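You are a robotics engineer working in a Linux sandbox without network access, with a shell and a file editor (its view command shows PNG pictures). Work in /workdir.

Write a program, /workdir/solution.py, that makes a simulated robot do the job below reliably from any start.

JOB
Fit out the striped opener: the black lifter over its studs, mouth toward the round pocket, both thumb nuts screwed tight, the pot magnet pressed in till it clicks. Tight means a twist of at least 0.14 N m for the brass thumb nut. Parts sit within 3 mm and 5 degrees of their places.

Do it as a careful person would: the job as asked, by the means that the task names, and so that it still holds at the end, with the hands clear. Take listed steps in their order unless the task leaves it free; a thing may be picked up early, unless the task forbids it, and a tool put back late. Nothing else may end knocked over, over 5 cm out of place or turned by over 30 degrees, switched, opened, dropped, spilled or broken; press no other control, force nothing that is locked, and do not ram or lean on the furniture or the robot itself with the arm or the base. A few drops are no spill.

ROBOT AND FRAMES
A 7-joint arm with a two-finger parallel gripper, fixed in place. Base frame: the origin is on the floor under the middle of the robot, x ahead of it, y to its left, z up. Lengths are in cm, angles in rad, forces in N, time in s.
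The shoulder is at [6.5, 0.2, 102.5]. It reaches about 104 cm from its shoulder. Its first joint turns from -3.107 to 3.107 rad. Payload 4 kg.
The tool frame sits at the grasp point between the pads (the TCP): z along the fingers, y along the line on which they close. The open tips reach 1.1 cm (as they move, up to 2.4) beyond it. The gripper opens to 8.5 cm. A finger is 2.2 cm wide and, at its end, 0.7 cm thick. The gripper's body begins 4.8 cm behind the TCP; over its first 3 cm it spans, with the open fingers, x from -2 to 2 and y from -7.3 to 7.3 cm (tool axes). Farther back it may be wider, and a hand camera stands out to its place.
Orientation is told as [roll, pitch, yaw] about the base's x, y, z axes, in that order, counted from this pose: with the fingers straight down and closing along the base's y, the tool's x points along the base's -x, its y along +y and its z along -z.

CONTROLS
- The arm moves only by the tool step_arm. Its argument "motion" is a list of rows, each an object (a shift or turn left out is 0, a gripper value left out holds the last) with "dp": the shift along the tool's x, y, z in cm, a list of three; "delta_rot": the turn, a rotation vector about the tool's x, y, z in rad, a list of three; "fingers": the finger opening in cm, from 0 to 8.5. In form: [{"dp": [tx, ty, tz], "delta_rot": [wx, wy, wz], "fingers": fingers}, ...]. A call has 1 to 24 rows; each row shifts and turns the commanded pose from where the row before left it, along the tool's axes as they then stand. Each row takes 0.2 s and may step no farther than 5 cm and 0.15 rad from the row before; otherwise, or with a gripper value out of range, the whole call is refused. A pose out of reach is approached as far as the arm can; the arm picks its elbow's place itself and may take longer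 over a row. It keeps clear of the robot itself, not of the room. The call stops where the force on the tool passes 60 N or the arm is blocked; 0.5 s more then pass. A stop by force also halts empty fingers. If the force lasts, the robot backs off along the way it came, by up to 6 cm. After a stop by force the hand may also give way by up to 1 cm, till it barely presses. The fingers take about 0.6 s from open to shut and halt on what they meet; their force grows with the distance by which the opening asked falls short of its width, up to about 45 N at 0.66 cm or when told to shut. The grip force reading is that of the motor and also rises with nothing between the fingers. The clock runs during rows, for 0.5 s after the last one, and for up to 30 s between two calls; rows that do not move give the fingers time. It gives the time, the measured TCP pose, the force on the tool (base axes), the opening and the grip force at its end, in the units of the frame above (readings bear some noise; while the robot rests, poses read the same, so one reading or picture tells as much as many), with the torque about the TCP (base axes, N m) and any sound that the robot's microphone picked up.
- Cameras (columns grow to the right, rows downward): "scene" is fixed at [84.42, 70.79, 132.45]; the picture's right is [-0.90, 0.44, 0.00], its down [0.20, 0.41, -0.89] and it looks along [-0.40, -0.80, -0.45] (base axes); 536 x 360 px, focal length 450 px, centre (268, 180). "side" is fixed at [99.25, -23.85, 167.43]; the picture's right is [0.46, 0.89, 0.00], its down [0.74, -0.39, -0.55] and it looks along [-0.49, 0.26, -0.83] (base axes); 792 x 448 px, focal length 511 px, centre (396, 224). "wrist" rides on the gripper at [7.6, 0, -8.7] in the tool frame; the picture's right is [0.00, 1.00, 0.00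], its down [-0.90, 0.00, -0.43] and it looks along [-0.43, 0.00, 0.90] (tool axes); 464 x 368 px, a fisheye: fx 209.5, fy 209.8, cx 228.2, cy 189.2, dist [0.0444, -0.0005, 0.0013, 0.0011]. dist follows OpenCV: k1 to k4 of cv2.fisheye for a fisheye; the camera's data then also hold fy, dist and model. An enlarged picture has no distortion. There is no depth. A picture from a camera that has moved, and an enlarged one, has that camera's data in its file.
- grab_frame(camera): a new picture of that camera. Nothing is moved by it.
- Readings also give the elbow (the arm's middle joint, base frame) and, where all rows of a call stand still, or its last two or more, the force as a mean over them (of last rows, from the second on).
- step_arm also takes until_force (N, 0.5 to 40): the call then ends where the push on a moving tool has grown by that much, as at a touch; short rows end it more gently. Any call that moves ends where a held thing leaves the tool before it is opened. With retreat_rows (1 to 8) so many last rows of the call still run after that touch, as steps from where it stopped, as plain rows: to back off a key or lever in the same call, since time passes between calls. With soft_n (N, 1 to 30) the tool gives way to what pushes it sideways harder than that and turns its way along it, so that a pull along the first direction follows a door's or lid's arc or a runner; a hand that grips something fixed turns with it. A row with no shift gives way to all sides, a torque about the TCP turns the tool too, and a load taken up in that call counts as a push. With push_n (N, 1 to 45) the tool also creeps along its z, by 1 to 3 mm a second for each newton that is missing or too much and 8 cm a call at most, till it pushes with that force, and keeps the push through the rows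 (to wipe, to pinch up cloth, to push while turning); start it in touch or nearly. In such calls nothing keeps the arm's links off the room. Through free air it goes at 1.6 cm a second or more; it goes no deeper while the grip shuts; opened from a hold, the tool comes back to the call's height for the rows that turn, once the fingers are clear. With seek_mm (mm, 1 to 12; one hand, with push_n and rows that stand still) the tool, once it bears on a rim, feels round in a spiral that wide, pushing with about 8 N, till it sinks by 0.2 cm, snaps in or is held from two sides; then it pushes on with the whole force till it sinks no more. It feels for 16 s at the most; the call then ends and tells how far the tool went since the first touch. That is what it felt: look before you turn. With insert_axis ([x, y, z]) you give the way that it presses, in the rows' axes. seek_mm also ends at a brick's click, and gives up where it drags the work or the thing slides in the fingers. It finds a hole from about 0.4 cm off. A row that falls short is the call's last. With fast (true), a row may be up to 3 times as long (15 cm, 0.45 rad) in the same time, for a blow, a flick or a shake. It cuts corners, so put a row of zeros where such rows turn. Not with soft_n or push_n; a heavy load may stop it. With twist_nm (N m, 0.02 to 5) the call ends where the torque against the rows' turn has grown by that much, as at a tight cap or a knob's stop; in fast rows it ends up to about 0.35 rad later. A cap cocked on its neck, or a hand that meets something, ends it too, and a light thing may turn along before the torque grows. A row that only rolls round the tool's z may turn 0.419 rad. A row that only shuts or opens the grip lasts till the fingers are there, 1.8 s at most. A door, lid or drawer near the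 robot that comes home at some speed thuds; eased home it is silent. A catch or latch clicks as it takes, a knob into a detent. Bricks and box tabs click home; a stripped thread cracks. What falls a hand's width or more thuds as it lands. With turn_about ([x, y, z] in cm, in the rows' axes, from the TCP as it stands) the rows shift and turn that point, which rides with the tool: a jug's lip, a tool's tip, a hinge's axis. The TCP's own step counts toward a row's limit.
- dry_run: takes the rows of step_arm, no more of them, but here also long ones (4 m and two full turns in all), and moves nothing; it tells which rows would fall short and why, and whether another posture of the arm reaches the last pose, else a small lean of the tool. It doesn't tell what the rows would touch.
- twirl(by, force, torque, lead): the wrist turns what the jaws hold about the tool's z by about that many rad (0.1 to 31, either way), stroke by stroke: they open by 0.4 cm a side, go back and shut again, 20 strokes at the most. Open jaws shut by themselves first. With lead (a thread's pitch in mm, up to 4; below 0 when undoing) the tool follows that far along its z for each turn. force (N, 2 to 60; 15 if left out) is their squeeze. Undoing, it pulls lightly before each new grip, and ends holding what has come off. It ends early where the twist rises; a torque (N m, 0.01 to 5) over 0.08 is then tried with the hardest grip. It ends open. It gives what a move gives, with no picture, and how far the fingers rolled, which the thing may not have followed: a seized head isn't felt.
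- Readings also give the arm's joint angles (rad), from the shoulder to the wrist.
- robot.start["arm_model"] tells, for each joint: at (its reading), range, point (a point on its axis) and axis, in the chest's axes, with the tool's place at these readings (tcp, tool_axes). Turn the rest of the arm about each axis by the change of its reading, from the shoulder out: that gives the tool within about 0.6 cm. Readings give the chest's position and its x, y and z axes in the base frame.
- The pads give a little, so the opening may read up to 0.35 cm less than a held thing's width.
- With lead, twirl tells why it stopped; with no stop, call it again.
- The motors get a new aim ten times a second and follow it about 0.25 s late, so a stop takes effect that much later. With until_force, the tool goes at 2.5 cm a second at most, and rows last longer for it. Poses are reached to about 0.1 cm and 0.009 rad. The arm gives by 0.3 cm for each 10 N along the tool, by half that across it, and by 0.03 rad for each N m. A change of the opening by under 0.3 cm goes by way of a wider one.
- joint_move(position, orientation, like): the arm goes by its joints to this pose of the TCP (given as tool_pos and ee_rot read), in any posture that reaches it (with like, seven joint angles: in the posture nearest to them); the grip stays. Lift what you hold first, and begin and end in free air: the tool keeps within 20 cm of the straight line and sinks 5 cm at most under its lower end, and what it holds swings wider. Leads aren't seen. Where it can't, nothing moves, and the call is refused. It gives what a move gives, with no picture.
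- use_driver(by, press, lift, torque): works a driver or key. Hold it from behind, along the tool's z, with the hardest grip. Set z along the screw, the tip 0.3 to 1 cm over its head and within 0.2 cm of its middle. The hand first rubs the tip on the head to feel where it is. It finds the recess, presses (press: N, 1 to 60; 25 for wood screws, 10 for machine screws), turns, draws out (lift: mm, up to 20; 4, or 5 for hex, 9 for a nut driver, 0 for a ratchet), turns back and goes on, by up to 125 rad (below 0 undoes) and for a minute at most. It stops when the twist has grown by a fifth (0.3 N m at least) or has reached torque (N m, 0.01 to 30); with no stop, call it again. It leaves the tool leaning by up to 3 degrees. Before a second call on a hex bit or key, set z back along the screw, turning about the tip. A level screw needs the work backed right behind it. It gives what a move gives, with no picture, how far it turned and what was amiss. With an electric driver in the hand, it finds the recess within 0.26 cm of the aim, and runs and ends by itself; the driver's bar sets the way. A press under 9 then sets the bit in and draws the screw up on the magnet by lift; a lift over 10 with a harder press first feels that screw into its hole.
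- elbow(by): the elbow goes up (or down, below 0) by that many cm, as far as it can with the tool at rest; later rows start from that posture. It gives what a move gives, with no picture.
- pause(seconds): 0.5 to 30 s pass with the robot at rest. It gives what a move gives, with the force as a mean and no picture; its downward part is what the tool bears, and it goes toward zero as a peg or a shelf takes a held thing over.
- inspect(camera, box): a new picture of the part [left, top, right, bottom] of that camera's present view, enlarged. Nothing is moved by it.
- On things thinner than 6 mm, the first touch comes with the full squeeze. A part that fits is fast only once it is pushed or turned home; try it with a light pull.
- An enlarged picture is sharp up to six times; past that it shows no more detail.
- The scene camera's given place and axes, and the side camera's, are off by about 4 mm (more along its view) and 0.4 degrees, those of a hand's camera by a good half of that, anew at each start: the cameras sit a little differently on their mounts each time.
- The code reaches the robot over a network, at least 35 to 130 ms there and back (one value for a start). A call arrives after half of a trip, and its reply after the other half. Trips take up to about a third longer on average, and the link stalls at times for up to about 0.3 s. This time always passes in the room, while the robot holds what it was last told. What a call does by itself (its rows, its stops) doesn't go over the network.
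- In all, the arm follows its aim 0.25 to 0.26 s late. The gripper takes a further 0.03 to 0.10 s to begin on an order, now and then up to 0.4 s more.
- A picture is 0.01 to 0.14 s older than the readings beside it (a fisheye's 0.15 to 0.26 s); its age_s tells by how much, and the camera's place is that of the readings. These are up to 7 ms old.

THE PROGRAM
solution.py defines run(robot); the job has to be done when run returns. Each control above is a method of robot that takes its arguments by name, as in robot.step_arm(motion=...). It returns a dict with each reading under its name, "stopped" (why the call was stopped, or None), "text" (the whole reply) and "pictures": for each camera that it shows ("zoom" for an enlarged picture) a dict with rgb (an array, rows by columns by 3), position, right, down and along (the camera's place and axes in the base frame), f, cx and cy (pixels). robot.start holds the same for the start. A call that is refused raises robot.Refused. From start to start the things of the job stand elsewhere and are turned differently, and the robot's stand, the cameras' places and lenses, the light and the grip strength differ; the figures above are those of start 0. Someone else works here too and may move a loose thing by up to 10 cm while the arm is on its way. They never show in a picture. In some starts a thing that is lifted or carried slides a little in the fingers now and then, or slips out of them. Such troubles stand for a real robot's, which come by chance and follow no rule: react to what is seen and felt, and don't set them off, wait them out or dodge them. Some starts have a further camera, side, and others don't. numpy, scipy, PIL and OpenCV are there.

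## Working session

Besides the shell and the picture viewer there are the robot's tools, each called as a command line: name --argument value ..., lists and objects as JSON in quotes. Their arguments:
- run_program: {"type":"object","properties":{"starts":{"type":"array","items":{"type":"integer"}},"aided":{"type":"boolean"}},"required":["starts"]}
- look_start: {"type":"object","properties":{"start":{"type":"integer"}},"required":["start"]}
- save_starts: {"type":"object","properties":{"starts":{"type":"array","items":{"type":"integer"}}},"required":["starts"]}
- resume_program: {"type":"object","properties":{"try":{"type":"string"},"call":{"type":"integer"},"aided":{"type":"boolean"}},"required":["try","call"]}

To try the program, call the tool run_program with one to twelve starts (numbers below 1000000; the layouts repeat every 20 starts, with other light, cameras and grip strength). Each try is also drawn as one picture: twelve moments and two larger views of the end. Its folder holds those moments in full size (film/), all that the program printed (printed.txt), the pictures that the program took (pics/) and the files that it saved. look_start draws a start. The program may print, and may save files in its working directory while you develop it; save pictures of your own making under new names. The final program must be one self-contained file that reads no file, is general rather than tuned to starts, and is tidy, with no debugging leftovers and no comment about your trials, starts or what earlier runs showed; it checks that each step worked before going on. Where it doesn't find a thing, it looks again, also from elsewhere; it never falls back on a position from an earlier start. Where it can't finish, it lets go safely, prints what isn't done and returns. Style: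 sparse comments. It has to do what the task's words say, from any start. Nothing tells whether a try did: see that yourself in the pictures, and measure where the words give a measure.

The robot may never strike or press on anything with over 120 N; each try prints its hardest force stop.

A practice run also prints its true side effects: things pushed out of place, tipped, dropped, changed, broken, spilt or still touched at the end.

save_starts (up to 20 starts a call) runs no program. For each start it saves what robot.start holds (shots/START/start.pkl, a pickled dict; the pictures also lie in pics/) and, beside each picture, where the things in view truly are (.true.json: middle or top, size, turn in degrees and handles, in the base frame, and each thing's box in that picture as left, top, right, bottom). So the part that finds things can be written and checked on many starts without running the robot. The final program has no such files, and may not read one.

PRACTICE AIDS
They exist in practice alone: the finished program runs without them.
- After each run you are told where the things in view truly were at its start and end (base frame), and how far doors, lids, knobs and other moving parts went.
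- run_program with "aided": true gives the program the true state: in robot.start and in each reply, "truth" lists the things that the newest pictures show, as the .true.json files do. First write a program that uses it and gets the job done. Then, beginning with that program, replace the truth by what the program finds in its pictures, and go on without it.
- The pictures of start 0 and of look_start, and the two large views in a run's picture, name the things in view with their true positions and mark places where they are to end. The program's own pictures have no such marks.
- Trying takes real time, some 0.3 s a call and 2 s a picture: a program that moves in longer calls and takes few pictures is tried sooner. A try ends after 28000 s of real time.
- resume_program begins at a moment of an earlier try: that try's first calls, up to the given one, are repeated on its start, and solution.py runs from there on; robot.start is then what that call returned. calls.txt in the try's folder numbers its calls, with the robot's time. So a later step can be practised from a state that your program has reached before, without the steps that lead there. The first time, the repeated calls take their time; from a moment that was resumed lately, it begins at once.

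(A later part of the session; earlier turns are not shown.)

```bash
cd /workdir; ls; wc -l p1_vision.py p1b_parts.py p2_arm.py p3_job.py; cat build.sh; cat p1_vision.py
```

```text
body.py
body_collect.py
build.sh
bundle.py
cal.pkl
cal12.pkl
cal2.pkl
cases.txt
dev.py
dev_drop.py
dev_topple.py
ex.sh
ld.py
lg.sh
lib0.py
lib1.py
main.py
main_017.py
mont.py
p1_vision.py
p1b_parts.py
p2_arm.py
p3_job.py
pics
runs
shots
show.py
solution.py
start0
summ.py
t1.py
t10.py
t11.py
t12.py
t13.py
t14.py
t15.py
t16.py
t17.py
t18.py
t19.py
t2.py
t20.py
t21.py
t22.py
t23.py
t24.py
t25.py
t26.py
t27.py
t28.py
t29.py
t3.py
t4.py
t5.py
t6.py
t7.py
t8.py
t9.py
vis.py
vis0.py
x_flip.py
x_twist.py
  258 p1_vision.py
  283 p1b_parts.py
  165 p2_arm.py
  466 p3_job.py
 1172 total
#!/bin/sh
cd /workdir; cat p1_vision.py p1b_parts.py p2_arm.py p3_job.py > main.py; cat main.py "$@" > solution.py; python3 -m pyflakes main.py 2>/dev/null; python3 -c "import main"; wc -l main.py
"""Fits out the striped opener: lifter over the studs, two thumb nuts, pot magnet."""
import contextlib
import functools
import itertools

import cv2
import numpy as np
from scipy.ndimage import gaussian_filter1d, maximum_filter
from scipy.spatial.transform import Rotation

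PI = np.pi
UP = np.array([0., 0., 1.])
TOOL_DOWN = np.diag([-1., 1., -1.])
CAMERA = np.array([7.6, 0., -8.7])
WRIST = 31.
FIXED = 1e-4
TIGHT = .14

# Opener's frame: origin in the middle of its top face, x toward the pocket. Lengths in cm.
OUTLINE = np.array([(14, 0), (13.95, 2), (13.7, 3.6), (13, 5.3), (11.5, 6.6), (9.5, 7.2), (7.5, 7.25), (5, 6.9),
                    (2, 6.1), (0, 5.3), (-3.6, 3.65), (-4.5, 2.9), (-9.6, 2.4), (-10.6, 2.7), (-12.1, 3.45),
                    (-13.1, 3.2), (-13.7, 2.2), (-13.85, 0)])
OUTLINE = np.vstack([OUTLINE, OUTLINE[-2:0:-1] * [1, -1]])
STRIPES = (3.61, 4.49, 5.265)
STUDS = np.array([[3.55, 4.91, 0.], [3.55, -4.91, 0.]])
POCKET = np.array([10.5, 0., 0.])
HANG_HOLE = (-11.62, .72)
BENCH, STUD_HEIGHT, PITCH, POCKET_DEPTH = -3.1, 1.4, .1, .8
PLATE, LIP_WIDTH = .38, 3.16


def unit(v):
    return v / (np.linalg.norm(v, axis=-1, keepdims=True) + 1e-12)


def turn(vector):
    return Rotation.from_rotvec(vector).as_matrix()


def rotation_vector(R):
    return Rotation.from_matrix(R).as_rotvec()


def finger_reach(opening):
    return np.interp(opening, [0, 2.2, 3.3, 5, 8.5], [2.4, 2.39, 2.3, 2.06, 1.1])


class Pose:
    def __init__(self, p, R=np.eye(3)):
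        self.p, self.R = np.array(p, float), np.array(R, float)

    @staticmethod
    def level(p, yaw):
        return Pose(p, turn(UP * yaw))

    def out(self, points):
        return np.asarray(points) @ self.R.T + self.p

    def into(self, points):
        return (np.asarray(points) - self.p) @ self.R

    def __matmul__(self, other):
        return Pose(self.out(other.p), self.R @ other.R)

    def moved(self, vector):
        return Pose(self.p + vector, self.R)

    def inverse(self):
        return Pose(-self.p @ self.R, self.R.T)

    @property
    def yaw(self):
        return np.arctan2(self.R[1, 0], self.R[0, 0])

    @property
    def tilt(self):
        return np.arccos(np.clip(self.R[2, 2], -1, 1))


def gap(a, b):
    return np.hypot(*(a.p - b.p)[:2])


class View:
    """A picture of the hand camera. mount holds the shift and turn of the camera from its given place."""

    def __init__(self, picture, tool, opening, mount, gamma=1.):
        self.data, self.tool, self.opening, self.mount = picture, tool, opening, mount
        self.rgb = cv2.GaussianBlur(np.float32(255 * (np.asarray(picture['rgb']) / 255) ** gamma), (0, 0), .7)

    @property
    def camera(self):
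        d, R = self.data, self.tool.R
        axes = np.array([d['right'], d['down'], d['along']], float).T
        return Pose(d['position'] + R @ self.mount[:3], turn(R @ self.mount[3:]) @ axes)

    def project(self, points):
        d, q = self.data, self.camera.into(points)
        if d.get('model') == 'fisheye':
            r = np.hypot(q[..., 0], q[..., 1]) + 1e-9
            angle = np.arctan2(r, q[..., 2])
            scale = angle * np.polyval([*d['dist'][::-1], 1], angle ** 2) / r
        else:
            scale = 1 / np.maximum(q[..., 2], 1e-3)
        return q[..., :2] * scale[..., None] * [d['f'], d.get('fy', d['f'])] + [d['cx'] - .5, d['cy'] - .5]

    def sample(self, points):
        """Colours at a two-dimensional array of points, and whether they lie in the picture."""
        uv = np.clip(self.project(points), -9, 9999).astype(np.float32)
        inside = np.all((uv >= 0) & (uv <= np.array(self.rgb.shape[1::-1]) - 1), -1)
        return cv2.remap(self.rgb, uv[..., 0], uv[..., 1], cv2.INTER_LINEAR, borderMode=cv2.BORDER_REPLICATE), inside

    def behind_fingers(self, points):
        ray = self.tool.into(points) - CAMERA
        tip, hidden = finger_reach(self.opening), np.zeros(ray.shape[:-1], bool)
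        for back in (0, .4, .8, 1.3, 2, 2.8, 3.7, 4.7, 6):
            t = (tip - back - CAMERA[2]) / np.maximum(ray[..., 2], .1)
            x, y = CAMERA[0] + t * ray[..., 0], abs(t * ray[..., 1]) - self.opening / 2
            hidden |= (t < 1) & (abs(x) < 1.2 + .05 * back) & (y > 0) & (y < .85 + .35 * back)
        return hidden


def grid(pose, xs, ys, z=0.):
    x, y = np.meshgrid(xs, ys, indexing='ij')
    return pose.out(np.stack([x, y, np.full_like(x, z)], -1))


def grey(rgb):
    return rgb @ np.float32([.3, .5, .2])


def correlate(image, template, mask):
    """Normalised correlation with a template that counts only where mask is set."""
    mask = mask.astype(np.float32) / mask.sum()
    centred = template - (template * mask).sum()
    mean, square, product = (cv2.filter2D(a, -1, k.astype(np.float32), borderType=cv2.BORDER_REPLICATE)
                             for a, k in ((image, mask), (image * image, mask), (image, mask * centred)))
    return product / np.sqrt((np.maximum(square - mean ** 2, 0) + .01) * (mask * centred ** 2).sum())


def draw(polygons, yaw, pixel, reach):
    """Top view of (polygon, value) pairs, rows along x."""
    n = 2 * int(reach / pixel) + 1
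    image = np.zeros((4 * n, 4 * n), np.float32)
    for polygon, value in polygons:
        xy = np.asarray(polygon, float) @ turn(UP * yaw)[:2, :2].T
        cv2.fillPoly(image, [np.int32(np.round(xy[:, ::-1] * 4 / pixel + 2 * n - .5))], value)
    return cv2.resize(image, (n, n), interpolation=cv2.INTER_AREA)


def box(x0, x1, y0, y1):
    return np.array([(x0, y0), (x1, y0), (x1, y1), (x0, y1)], float)


def disc(x, y, radius, n=24):
    a = np.arange(n) * 2 * PI / n
    return np.stack([x + radius * np.cos(a), y + radius * np.sin(a)], 1)


# An edge is a row of: point, tangent, direction toward its brighter side (zero where that isn't known).
def line(a, b, n, bright=(0, 0, 0)):
    a, b = np.array(a, float), np.array(b, float)
    return np.hstack([np.linspace(a, b, n), np.tile(unit(b - a), (n, 1)), np.tile(bright, (n, 1))])


def circle(centre, radius, n, bright_outside=False):
    radial = np.c_[disc(0, 0, 1, n), np.zeros(n)]
    return np.hstack([centre + radius * radial, np.cross(UP, radial), radial * bright_outside])


def opener_edges(eye):
    edges = [circle([HANG_HOLE[0], 0, 0], HANG_HOLE[1], 60, True), circle(POCKET, 1.265, 40, True)]
    for side in (1, -1):
        for y, first, sign in zip(STRIPES, (-2.5, -.8, 1.3), (-1, 1, -1)):
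            edges.append(line([first, side * y, 0], [12.2, side * y, 0], 30, [0, side * sign, 0]))
    return np.vstack(edges)


def find_edges(view, model, pose, width, smooth=.025):
    """Model edges with the direction across them, and the offset and strength of the picture's edge there."""
    eye = view.camera.p
    edges = model(pose.into(eye))
    points, tangent, bright = pose.out(edges[:, :3]), edges[:, 3:6] @ pose.R.T, edges[:, 6:] @ pose.R.T
    across = unit(np.cross(tangent, points - eye))
    sign = np.sign(np.sum(across * bright, 1))
    step = max(width / 25, .008)
    offsets = np.arange(-int(width / step) - 6, int(width / step) + 7) * step
    rgb, inside = view.sample(points[:, None] + offsets[:, None] * across[:, None])
    sigma = max(smooth / step, 1.)
    slope = gaussian_filter1d(rgb, sigma, axis=1, order=1) * sigma * 2.5
    level = gaussian_filter1d(grey(rgb), 4 * sigma, axis=1) + 25
    tint = slope - grey(slope)[..., None] * rgb / (grey(rgb)[..., None] + 5)
    free = np.sqrt(grey(slope) ** 2 + 2 * np.sum(tint ** 2, -1))
    strength = np.where(sign[:, None] == 0, free, sign[:, None] * grey(slope))
    peak = np.zeros(strength.shape, bool)
    peak[:, 5:-5] = (strength[:, 5:-5] >= strength[:, 4:-6]) & (strength[:, 5:-5] > strength[:, 6:-4])
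    merit = np.where(peak, np.tanh(strength / level / .3) * np.exp(-.7 * (offsets / width) ** 2), 0)
    rows, best = np.arange(len(points)), np.clip(merit.argmax(1), 1, len(offsets) - 2)
    a, b, c = (strength[rows, best + k] for k in (-1, 0, 1))
    offset = offsets[best] + step * np.clip(.5 * (a - c) / np.minimum(a - 2 * b + c, -1e-6), -.5, .5)
    weight = np.tanh(np.maximum(b, 0) / level[rows, best] / .15) * (merit[rows, best] > 0)
    keep = inside.all(1) & ~view.behind_fingers(points)
    return points[keep], across[keep], offset[keep], weight[keep]


def fit(views, model, pose, spread, widths, axes=np.eye(3), calibrate=False):
    """Pose that lays the model on the pictures' edges, and how well each of its edges is found there (0 to 1).

    spread: how far the pose may be from the given one, along and about the axes.
    With calibrate, the camera's mount is corrected as well."""
    mount, moved = views[0].mount, np.zeros(6)
    prior = np.r_[1 / np.square(spread), 1 / np.square([.3] * 3 + [.006] * 3) if calibrate else [1e12] * 6]
    for width in widths:
        rows, offsets, weights = [], [], []
        for view in views:
            points, across, offset, weight = find_edges(view, model, pose, width, max(.025, width / 8))
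            lever = np.cross(points - view.camera.p, across)
            rows.append(np.hstack([across @ axes, np.cross(points - pose.p, across) @ axes,
                                   -across @ view.tool.R, -lever @ view.tool.R]))
            offsets.append(offset)
            weights.append(weight)
        J, offset, weight = np.vstack(rows), np.concatenate(offsets), np.concatenate(weights)
        if len(offset) < 20:
            return pose, np.zeros(20)
        change, drift = np.zeros(12), np.r_[moved, mount * calibrate]
        for scale in np.geomspace(width, max(width / 6, .02), 5):
            w = weight / (1 + ((offset - J @ change) / scale) ** 2) ** 2 / .05 ** 2
            change = np.linalg.solve(J.T @ (J * w[:, None]) + np.diag(prior), J.T @ (w * offset) - prior * drift)
        pose = Pose(pose.p + axes @ change[:3], turn(axes @ change[3:6]) @ pose.R)
        moved += change[:6]
        if calibrate:
            mount += change[6:]
    return pose, weight * np.exp(-.5 * ((offset - J @ change) / .04) ** 2)


def spot_opener(view):
    """Poses at which the picture shows something like the opener's pattern, over all turns and a range of heights."""
    eye, pixel = view.camera.p, .5
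    pattern = [(box(-2.5, -1.4, -3.3, 3.3), -.3), (disc(HANG_HOLE[0], 0, HANG_HOLE[1]), -1)]
    for s in (1, -1):
        pattern += [(box(-4, 14, s * STRIPES[0], s * STRIPES[1]), -1), (box(-1, 14, s * STRIPES[2], s * 8), -1)]
    yaws = np.radians(np.arange(0, 360, 5))
    templates = [(cv2.GaussianBlur(draw(pattern, y, pixel, 15), (0, 0), .6), draw([(OUTLINE, 1)], y, pixel, 15) > .9)
                 for y in yaws]
    hits = []
    for drop in np.geomspace(24, 54, 15):
        span = np.arange(-.9 * drop, .9 * drop, pixel)
        points = grid(Pose(eye), span, span, -drop)
        rgb, inside = view.sample(points)
        shows = inside & (cv2.dilate(np.uint8(view.behind_fingers(points)), np.ones((5, 5))) == 0)
        image = np.log(grey(rgb) + 20)
        image = cv2.GaussianBlur(np.where(shows, image, np.percentile(image[shows], 80)).astype(np.float32), (0, 0), .6)
        lit = cv2.blur(np.float32(shows & (grey(rgb) > 70)), (21, 21)) > .5
        match = np.array([correlate(image, template, mask) * lit for template, mask in templates])
        k, i, j = np.unravel_index(match.argmax(), match.shape)
        if match[k, i, j] > .5:
            hits.append(Pose.level(points[i, j], yaws[k]))
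    return hits
```

```bash
cd /workdir; cat p1b_parts.py
```

```text
def rounded(x0, x1, y, radius):
    ring = disc(0, 0, radius, 16)
    return np.vstack([ring + [cx, cy] for cx in (x0 + radius, x1 - radius) for cy in (radius - y, y - radius)])


def prism(*levels):
    """Corners of a convex body from (outline, height) pairs."""
    hulls = [(cv2.convexHull(np.float32(outline))[:, 0], z) for outline, z in levels]
    return np.vstack([np.c_[hull, np.full(len(hull), z)] for hull, z in hulls])


def drum(*profile):
    return prism(*[(disc(0, 0, radius, 32), z) for radius, z in profile])


def silhouette(pieces, eye, spacing, dark=False):
    """Edges along the outline of convex pieces as seen from eye."""
    along = unit(-eye)
    side = unit(np.cross(along, np.eye(3)[np.argmin(abs(along))]))
    plane = np.array([side, np.cross(along, side)]).T

    def flat(points):
        return np.float32((points - eye) @ plane / ((points - eye) @ along)[:, None] * np.linalg.norm(eye))

    rims = [piece[cv2.convexHull(flat(piece), returnPoints=False)[:, 0]] for piece in pieces]
    groups = []
    for rim in rims:
        ends = np.vstack([rim, rim[:1]])
        run = np.r_[0, np.cumsum(np.linalg.norm(np.diff(flat(ends), axis=0), axis=1))]
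        at = np.arange(spacing / 2, run[-1], spacing)
        points = np.stack([np.interp(at, run, column) for column in ends.T], 1)
        tangent = unit(np.diff(ends, axis=0))[np.searchsorted(run, at) - 1]
        across = unit(np.cross(tangent, points - eye))
        edges = np.hstack([points, tangent, dark * across * np.sign(np.sum(across * (points - rim.mean(0)), 1))[:, None]])
        for outline in (flat(other) for other in rims if other is not rim):
            edges = edges[np.array([cv2.pointPolygonTest(outline, (float(u), float(v)), True) < -.08
                                    for u, v in flat(edges[:, :3])], bool)]
        groups.append(edges)
    return np.vstack(groups)


def near_rim(eye, radius, z):
    """The part of an end's rim that lies inside the outline."""
    rim = circle([0, 0, z], radius, 30)
    return rim[rim[:, :2] @ eye[:2] > .3 * radius * np.linalg.norm(eye)]


def nut_edges(eye):
    edges, up = [silhouette(NUT.pieces, eye, .16)], unit(eye)[2]
    if up > .3:
        edges += [near_rim(eye, 1.05, .8), circle([0, 0, .85], .3, 24, True)]
    if up < -.3:
        edges += [near_rim(eye, 1.05, -.43), circle([0, 0, -.85], .37, 20), silhouette(NUT.pieces[1:], eye, .16)]
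    return np.vstack(edges)


def magnet_edges(eye):
    edges, up = [silhouette(MAGNET.pieces, eye, .16)], unit(eye)[2]
    if up > .15:
        edges.append(circle([0, 0, .62], 1.015, 40, True))
    if up < -.3:
        edges.append(near_rim(eye, 1.19, -.6))
    return np.vstack(edges)


def lifter_edges(eye):
    edges = [silhouette(LIFTER.pieces, eye, .3, dark=True)]
    for y in STUDS[:, 1] if abs(unit(eye)[2]) > .6 else ():
        hole = circle([0, y, 0], .33, 20, True) * np.repeat([1, 1, -1], 3)
        wall_shows = np.sum(hole[:, 6:] * (eye - hole[:, :3]), 1) > 0
        hole[:, 2] = PLATE * (wall_shows != (eye[2] > 0)) - 1.1
        edges.append(hole)
    return np.vstack(edges)


def site_edges(eye):
    """The opener's edges and those of its studs."""
    edges = [opener_edges(eye)]
    for foot in STUDS:
        stud = np.vstack([silhouette([drum((.28, .3), (.28, 1.32), (.21, 1.4))], eye - foot, .08),
                          circle(UP * STUD_HEIGHT, .21, 16)])
        edges.append(stud[stud[:, 2] > .5] + np.r_[foot, np.zeros(6)])
    return np.vstack(edges)


def chroma(rgb):
    log = np.log(rgb + 12)
    return log[..., 0] - log[..., 1], log[..., 1] - log[..., 2]


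def warmth(views, point):
    """How much redder than blue the pictures are about the point."""
    span = np.linspace(-.7, .7, 7)
    return np.median([sum(chroma(view.sample(grid(Pose(point, view.camera.R), span, span))[0])) for view in views])


def brass_colour(rgb):
    red, yellow = chroma(rgb)
    return np.clip((yellow - .8 * red - .15) / .35, 0, 1)


def steel_colour(rgb):
    return np.clip(1.3 - np.hypot(*chroma(rgb)) / .3, .2, 1)


def black_colour(rgb):
    return steel_colour(rgb) * np.clip((150 - grey(rgb)) / 60, 0, 1)


class Part:
    """Origin in the middle of the piece that is gripped, z up when it stands as it is to be fitted."""

    def __init__(self, edges, colour, pieces, width):
        self.edges, self.colour, self.pieces, self.width = edges, colour, pieces, width
        self.corners = np.vstack(pieces)
        self.body = np.vstack([self.corners * [k, k, 1] for k in (1, .75, .5, .25)])
        self.radius = np.linalg.norm(self.corners, axis=1).max()
        self.round = self.radius < 2

    def rest_height(self, R):
        return -(self.corners @ R[2]).min()

    def attitudes(self, tipped):
        """Ways in which it may lie: upright, and with tipped also the others."""
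        ways = [(0, 1), (PI, 1), (PI / 2, 16), (.94, 12), (PI - .7, 8)] if self.round else [(0, 72), (PI, 72), (-PI / 2, 72)]
        return [turn(UP * 2 * PI * k / n) @ turn([0, tilt, 0])
                for tilt, n in (ways if tipped else ways[:1]) for k in range(n)]


NUT = Part(nut_edges, brass_colour,
           [drum((1.03, -.45), (1.08, -.39), (1.08, .78), (1.03, .85)), drum((.72, -.85), (.78, -.79), (.78, -.45))], 2.15)
MAGNET = Part(magnet_edges, steel_colour,
              [drum((1.11, -.6), (1.23, -.48), (1.23, .53), (1.16, .6))], 2.45)
LIFTER = Part(lifter_edges, black_colour,
              [prism(*[(rounded(-1.405, 1.405, 6.11, .72), z) for z in (-1.1, PLATE - 1.1)]),
               prism(*[(rounded(-1.55 + k, 1.55 - k, 1.87 - k, .42 - k), z)
                       for k, z in ((.15, -1.1), (0, -.3), (0, .8), (.25, 1.1))]),
               prism(*[(box(1.3, 3.35, -LIP_WIDTH / 2, LIP_WIDTH / 2), z) for z in (-1.1, PLATE - 1.1)]),
               prism(*[(box(2.9, 3.3, -1.17, 1.17), z) for z in (-1., -.3)])], 3.8)


class Bench:
    """Height map of the jig, the opener and the given (part, pose) pairs. Tools lie behind the track."""
    PIXEL, CORNER, SHAPE = .1, np.array([-70., -30.]), (1250, 800)
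    HOLLOWS = [(box(-70, 34, 13.05, 14.95), BENCH - 1), (disc(*POCKET[:2], 1.3), -POCKET_DEPTH)]
    BODIES = [(box(-16.4, 16.5, -8.9, 8.9), -1.9), (OUTLINE, 0.), (box(-20, 45, 21.5, 50), 12.)]
    for s in (1, -1):
        BODIES += [(box(-2.3, 11.4, s * 7.2, s * 8.6), -.3), (box(s * 13.5, s * 15.4, -2.5, 2.5), -.3),
                   (disc(-7.4, s * 3.05, .6), -.3), (disc(*STUDS[0, :2] * [1, s], .35), STUD_HEIGHT)]

    def __init__(self, opener, things=()):
        self.opener, self.maps = opener, {0: np.full(self.SHAPE, BENCH, np.float32)}
        pieces = [opener.into(pose.out(piece)) for part, pose in things for piece in part.pieces]
        for outline, top in sorted(self.BODIES, key=lambda body: body[1]) + self.HOLLOWS:
            cv2.fillPoly(self.maps[0], [self.cells(outline)[:, ::-1]], float(top))
        for piece in pieces:
            layer = np.full(self.SHAPE, -9, np.float32)
            cv2.fillPoly(layer, [cv2.convexHull(self.cells(piece)[:, ::-1].copy())], float(piece[:, 2].max()))
            self.maps[0] = np.maximum(self.maps[0], layer)

    def cells(self, points):
        return np.int32(np.clip(np.round((points[..., :2] - self.CORNER) / self.PIXEL), 0, np.subtract(self.SHAPE, 1)))

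    def height(self, points, margin=0.):
        """Height of the highest thing within margin of each point; of the lowest where margin is below 0."""
        n = int(round(margin / self.PIXEL))
        if n not in self.maps:
            kernel = cv2.getStructuringElement(cv2.MORPH_ELLIPSE, (2 * abs(n) + 1,) * 2)
            self.maps[n] = (cv2.dilate if n > 0 else cv2.erode)(self.maps[0], kernel)
        cell = self.cells(self.opener.into(points))
        return self.maps[n][cell[..., 0], cell[..., 1]] + self.opener.p[2]

    def misfit(self, part, pose):
        """How far the part would be sunk into things at that pose, or hang in the air."""
        corners, body = pose.out(part.corners), pose.out(part.body)
        return max((self.height(corners, -.4) - corners[:, 2]).max(), (body[:, 2] - self.height(body, .3)).min(), 0)

    def crowding(self, points):
        """Above 10 where the points would run into something, 0 where they are well clear."""
        return sum(weight * np.clip((self.height(points, margin) + .1 - points[:, 2]).max() / .3, 0, 1)
                   for margin, weight in ((0, 20), (.2, 3), (.4, 1.5), (.7, .5)))


def edge_maps(rgb, longest):
    """For 16 directions: how clearly the picture changes that way, and how clearly it brightens.

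    Lines along the bench that are longer than longest pixels don't count."""
    layers = [np.log(grey(rgb) + 25), *chroma(rgb)]
    slopes = np.array([np.gradient(cv2.GaussianBlur(layer, (0, 0), .8)) for layer in layers])
    signed, free = [], []
    for k, angle in enumerate(np.arange(16) * PI / 8):
        along = slopes[:, 0] * np.cos(angle) + slopes[:, 1] * np.sin(angle)
        aside = abs(slopes[:, 1] * np.cos(angle) - slopes[:, 0] * np.sin(angle))
        bar = np.ones((longest, 1) if 2 <= k % 8 <= 6 else (1, longest))
        for maps, strength in ((signed, along[0] - .7 * aside[0]), (free, (abs(along) - .7 * aside).max(0))):
            edge = cv2.dilate(np.float32(np.tanh(np.maximum(strength, 0) / .06)), np.ones((2, 2)))
            maps.append(edge - .8 * cv2.morphologyEx(edge, cv2.MORPH_OPEN, bar))
    return np.array([free, signed])


def spot(view, bench, part, area, tipped=False):
    """(score, pose) for what looks like the part within area (x0, x1, y0, y1 in the opener's frame)."""
    opener, found = bench.opener, []
    pixel = .1 if part.round else .2
    pad = int(part.radius / pixel) + 2
    for level, limits in ((BENCH, (-50, 35, -14, 23)), (-1.9, (-17, 17, -9.5, 9.5)), (0., (-16, 16, -9, 9))):
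        low, high = np.maximum(area[::2], limits[::2]), np.minimum(area[1::2], limits[1::2])
        if (high - low).min() < .3:
            continue
        xs, ys = (np.arange(a - pad * pixel, b + pad * pixel, pixel) for a, b in zip(low, high))
        inner, last_z = np.s_[pad:len(xs) - pad, pad:len(ys) - pad], None
        for R in part.attitudes(tipped):
            edges = part.edges(R.T @ UP * 60)
            offsets, centre_z = edges[:, :3] @ R.T, level + part.rest_height(R)
            z = round(centre_z + np.median(offsets[:, 2]), 1)
            if last_z is None or abs(z - last_z) > .25:
                points, last_z = grid(opener, xs, ys, z), z
                rgb, inside = view.sample(points)
                shows = np.float32(inside & ~view.behind_fingers(points))
                maps, colour = edge_maps(rgb, 2 * pad + 15) * shows, np.float32(part.colour(rgb) * shows)
                ground = bench.height(points[inner]) - opener.p[2]
                ground = np.clip(ground, BENCH, 0)
                borne = cv2.dilate(np.uint8(abs(ground - level) < .5), np.ones((pad, pad))) > 0
                borne &= ground < level + (.5 if part.round else 2)
            across = np.where(edges[:, 6:].any(1, keepdims=True), edges[:, 6:] @ R.T, np.cross(edges[:, 3:6] @ R.T, UP))
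            bins = np.round(np.arctan2(across[:, 1], across[:, 0]) * 8 / PI).astype(int) % 16
            cells = np.round(offsets[:, :2] / pixel).astype(int) + pad
            rows, columns = ground.shape
            shape = sum(maps[int(signed), b, i:i + rows, j:j + columns]
                        for signed, b, (i, j) in zip(edges[:, 6:].any(1), bins, cells)) / len(cells)
            inward = pad + np.round((cells[::4] - pad) * .6).astype(int)
            tone = sum(colour[i:i + rows, j:j + columns] for i, j in inward) / len(inward)
            score = shape * np.sqrt(tone) * borne
            for i, j in np.argwhere((score > .25) & (score == maximum_filter(score, 15))):
                found.append((float(score[i, j]), opener @ Pose([xs[i + pad], ys[j + pad], centre_z], R)))
    return sorted(found, key=lambda hit: -hit[0])


def distinct(hits, apart):
    """The best hit of each place."""
    kept = []
    for hit in sorted(hits, key=lambda hit: -hit[0]):
        if all(gap(hit[1], other[1]) > apart for other in kept):
            kept.append(hit)
    return kept


def darkness(views, part, places, rotations):
    """For each place and rotation: how much of the part would lie on black in the pictures."""
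    points = .92 * part.corners[::3] @ np.swapaxes(rotations, 1, 2) + places[:, None]
    return np.mean([black_colour(view.sample(points)[0]).mean(1) for view in views], 0)


def dark_poses(views, part, middle):
    """Poses about middle, in any attitude, that fill the black outline in all pictures."""
    rng, n, brood = np.random.default_rng(0), 12000, 30
    rotations = Rotation.from_euler('yxz', rng.uniform(-1, 1, (n, 3)) * [PI, .6, PI]).as_matrix()
    places, best = middle + rng.uniform(-2, 2, (n, 3)), np.arange(n)
    for spread in (0, 1, .8, .6, .4, .3, .2):
        parents = np.resize(best, n)
        rotations = turn(rng.normal(0, .2 * spread, (n, 3))) @ rotations[parents]
        places = places[parents] + rng.normal(0, .6 * spread, (n, 3))
        best = np.argsort(-darkness(views, part, places, rotations))[:n // brood]
    return [Pose(places[i], rotations[i]) for i in best[:40:4]]


def evidence(match):
    return np.sum(match - .35)


def best_fit(views, bench, part, guesses):
    """The pose that explains the most edges, starting from each of the guesses, and the share of edges found."""
    def refine(poses, widths):
        fits = [fit(views, part.edges, pose, [.5] * 3 + [.3] * 3, widths) for pose in poses]
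        fits = [(pose, match - .5 * max(bench.misfit(part, pose) - .25, 0)) for pose, match in fits]
        return sorted(fits, key=lambda result: -evidence(result[1]))

    poses = [pose for pose, _ in refine(guesses, (.5, .3, .2, .12))[:5]]
    poses += [pose @ Pose([0, 0, 0], turn([PI, 0, 0])) for pose in poses]
    pose, match = refine(poses, (.3, .2, .12, .08))[0]
    return pose, match.mean()
```

```bash
cd /workdir; cat p2_arm.py
```

```text
def hand(p, yaw, pitch=0.):
    """Tool pose; a positive pitch points the fingers toward the camera's side."""
    return Pose(p, turn(UP * yaw) @ TOOL_DOWN @ turn([0, pitch, 0]))


def azimuth(p):
    return np.arctan2(p[1], p[0])


def lean(pose):
    """Rotation vector that tips a hand from straight down to where this one points."""
    return unit(np.cross(pose.R[:, 2], UP)) * (PI - pose.tilt)


def swing(pose):
    """Turn of the hand from the yaw at which its camera is on the side away from the robot."""
    y = turn(-lean(pose)) @ pose.R[:, 1]
    return (np.arctan2(-y[0], y[1]) - azimuth(pose.p)) % (2 * PI) - PI


def heading(pose):
    """Yaw of the hand, counted so that the last joint never winds up."""
    return azimuth(pose.p) - PI + swing(pose)


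def with_camera_at(p, yaw, pitch):
    return hand(p, yaw, pitch) @ Pose(-CAMERA)


@functools.lru_cache(None)
def hand_points(opening):
    """Points on the fingers, the gripper's body, the wrist and the camera, in the tool frame."""
    def slab(x0, x1, y0, y1, z, nx, ny):
        return grid(Pose([0, 0, 0]), np.linspace(x0, x1, nx), np.linspace(y0, y1, ny), z).reshape(-1, 3)

    slabs = [slab(-half, half, s * opening / 2, s * (opening / 2 + thick), finger_reach(opening) - back, 6, 3)
             for back, half, thick in ((0, 1.1, .7), (.6, 1.1, .7), (1.2, 1.1, .9), (2, 1.1, 1.3), (3, 1.1, 1.7),
                                       (4, 1.3, 2.2), (5.5, 1.6, 3.5)) for s in (1, -1)]
    slabs += [slab(-2, 2, -7.3, 7.3, -4.8, 3, 9), slab(-3.8, 3.8, -7.3, 7.3, -7.8, 3, 9)]
    slabs += [slab(-4.7, 4.7, -4.7, 4.7, z, 3, 5) for z in (-12, -16, -21, -26, -31)]
    return np.vstack(slabs + [slab(5.5, 10, -2.3, 2.3, z, 4, 4) for z in (-6.8, -11)])


def between(a, b, step, angle_step=.12):
    """Poses from a to b, on a way that is straight for the wrist as well as for the fingers."""
    start, end = (np.r_[pose.p, lean(pose), heading(pose)] for pose in (a, b))
    shift, tip, sweep = (np.linalg.norm(change) for change in np.split(end - start, (3, 6)))
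    n = int(max(shift / step, (tip + sweep) / angle_step)) + 1
    return [Pose(s[:3], turn(s[3:6]) @ hand(s[:3], s[6]).R) for s in np.linspace(start, end, n + 1)[1:]]


class Setback(Exception):
    """The step in hand has to begin again; near is where its part was last."""

    def __init__(self, reason, near=None):
        super().__init__(reason)
        self.near = near


class Arm:
    """Keeps the measured pose (tool) and the commanded one (aim)."""

    def __init__(self, robot):
        self.robot, self.mount = robot, np.zeros(6)
        self.take(robot.start, True)
        picture = robot.start['pictures']['wrist']
        self.lens = View(picture, self.tool, self.width, self.mount)
        washed_out = np.mean(np.min(picture['rgb'], 2) > 250)
        self.gamma = np.interp(washed_out, [.15, .45], [1, 2.6])
        self.shoulder = np.add(robot.start['chest position'], robot.start['arm_model']['point'][1])

    def take(self, reply, resync=False):
        self.reply, self.width = reply, reply['width']
        self.tool = Pose(reply['tool_pos'], Rotation.from_euler('xyz', reply['ee_rot']).as_matrix() @ TOOL_DOWN)
        self.cut_short = bool(reply['stopped']) or 'out of reach' in reply['text']
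        if resync or self.cut_short:
            self.aim = self.tool
        return reply

    def overreach(self, pose):
        return max(np.linalg.norm(pose.out([0, 0, -WRIST]) - self.shoulder) - 72., 0.)

    def within_reach(self, pose):
        return pose.moved(-1.2 * self.overreach(pose) * unit(pose.p * [1, 1, 0]))

    def strain(self, pose):
        """Above 10 where the arm can't take the pose, small where it is at ease."""
        near = np.linalg.norm(pose.out([0, 0, -WRIST]) - self.shoulder) < 30
        wound = abs(swing(pose)) - 2.4 + max(pose.R[2, 0], 0) * 1.15
        return 20 * near + 20 * min(self.overreach(pose), 2) + 100 * max(wound, 0) + .1 * abs(swing(pose))

    def rows(self, poses, step):
        rows, last = [], self.aim
        for pose in poses:
            for new in between(last, pose, step):
                rows.append({'dp': last.into(new.p).tolist(), 'delta_rot': rotation_vector(last.R.T @ new.R).tolist()})
                last = new
        return rows

    def move(self, *poses, step=3., fingers=None, still=0, **options):
        """Goes through the poses; tells whether it got to the last."""
        rows = self.rows(poses, step) + [{}] * still
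        if fingers is not None:
            rows[0] = dict(rows[0], fingers=float(fingers))
        self.aim = poses[-1] if poses else self.aim
        for first in range(0, len(rows), 24):
            self.take(self.robot.step_arm(motion=rows[first:first + 24], **options))
            if self.cut_short:
                return False
        return True

    def shift(self, vector, **options):
        return self.move(self.aim.moved(vector), **options)

    def travel(self, pose, height, **options):
        """Up to the height, across, and down to the pose."""
        way = [pose]
        if np.hypot(*(pose.p - self.aim.p)[:2]) > 1 or np.linalg.norm(pose.R - self.aim.R) > .1:
            ends = [Pose([*end.p[:2], max(height, end.p[2])], end.R) for end in (self.aim, pose)]
            way = [end for end, low in zip(ends, (self.aim, pose)) if end.p[2] > low.p[2] + .1] + way
        arrived = self.move(*way, **options)
        self.aim = Pose(self.tool.p, self.aim.R)
        return arrived

    def settle(self, pose, tolerance=.04):
        """Trims the aim till the measured pose is the one wanted."""
        self.move(pose, step=1., still=1)
        for _ in range(6):
            error, twist = pose.p - self.tool.p, rotation_vector(pose.R @ self.tool.R.T)
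            if self.cut_short or np.linalg.norm(error * [1, 1, .4]) < tolerance and np.linalg.norm(twist) < .008:
                break
            self.move(Pose(self.aim.p + .6 * error, turn(.6 * twist) @ self.aim.R))
        if np.linalg.norm(pose.p - self.tool.p) > .35 or np.linalg.norm(pose.R - self.tool.R) > .07:
            raise Setback('the hand does not get to its place', pose.p)

    def grip(self, opening):
        self.take(self.robot.step_arm(motion=[{'fingers': float(opening)}]))

    def twist(self):
        """Torque on the resting tool about the upright."""
        return np.mean([self.take(self.robot.pause(seconds=.5))['torque'][2] for _ in range(4)])

    def unwind(self):
        """Rolls the hand till the last joint is in the middle of its range."""
        roll = self.reply['joint angles'][6]
        n = int(abs(roll) / .2) + 1
        self.take(self.robot.step_arm(motion=[{'delta_rot': [0, 0, roll / n]}] * n + [{}]), True)

    def unfold(self, pose):
        """Goes by the joints into the posture with the elbow up."""
        angles = Rotation.from_matrix(pose.R @ TOOL_DOWN).as_euler('xyz')
        self.take(self.robot.joint_move(position=pose.p.tolist(), orientation=angles.tolist(),
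                                        like=[azimuth(pose.p), .5, 0, 1.3, 0, 1.1, 0]), True)

    def look(self, target, radius):
        """An enlarged picture of what lies within radius of target."""
        lens = self.lens
        point, size = lens.tool.out(self.tool.into(target)), np.array(lens.rgb.shape[1::-1])
        half = np.clip(lens.data['f'] * np.arctan(radius / np.linalg.norm(point - lens.camera.p)), 39, 150)
        centre = np.clip(lens.project(point), half, size - half)
        frame = [int(round(v)) for v in (*(centre - half), *(centre + half))]
        picture = self.robot.inspect(camera='wrist', box=frame)['pictures']['zoom']
        return View(picture, self.tool, self.width, self.mount, self.gamma)
```

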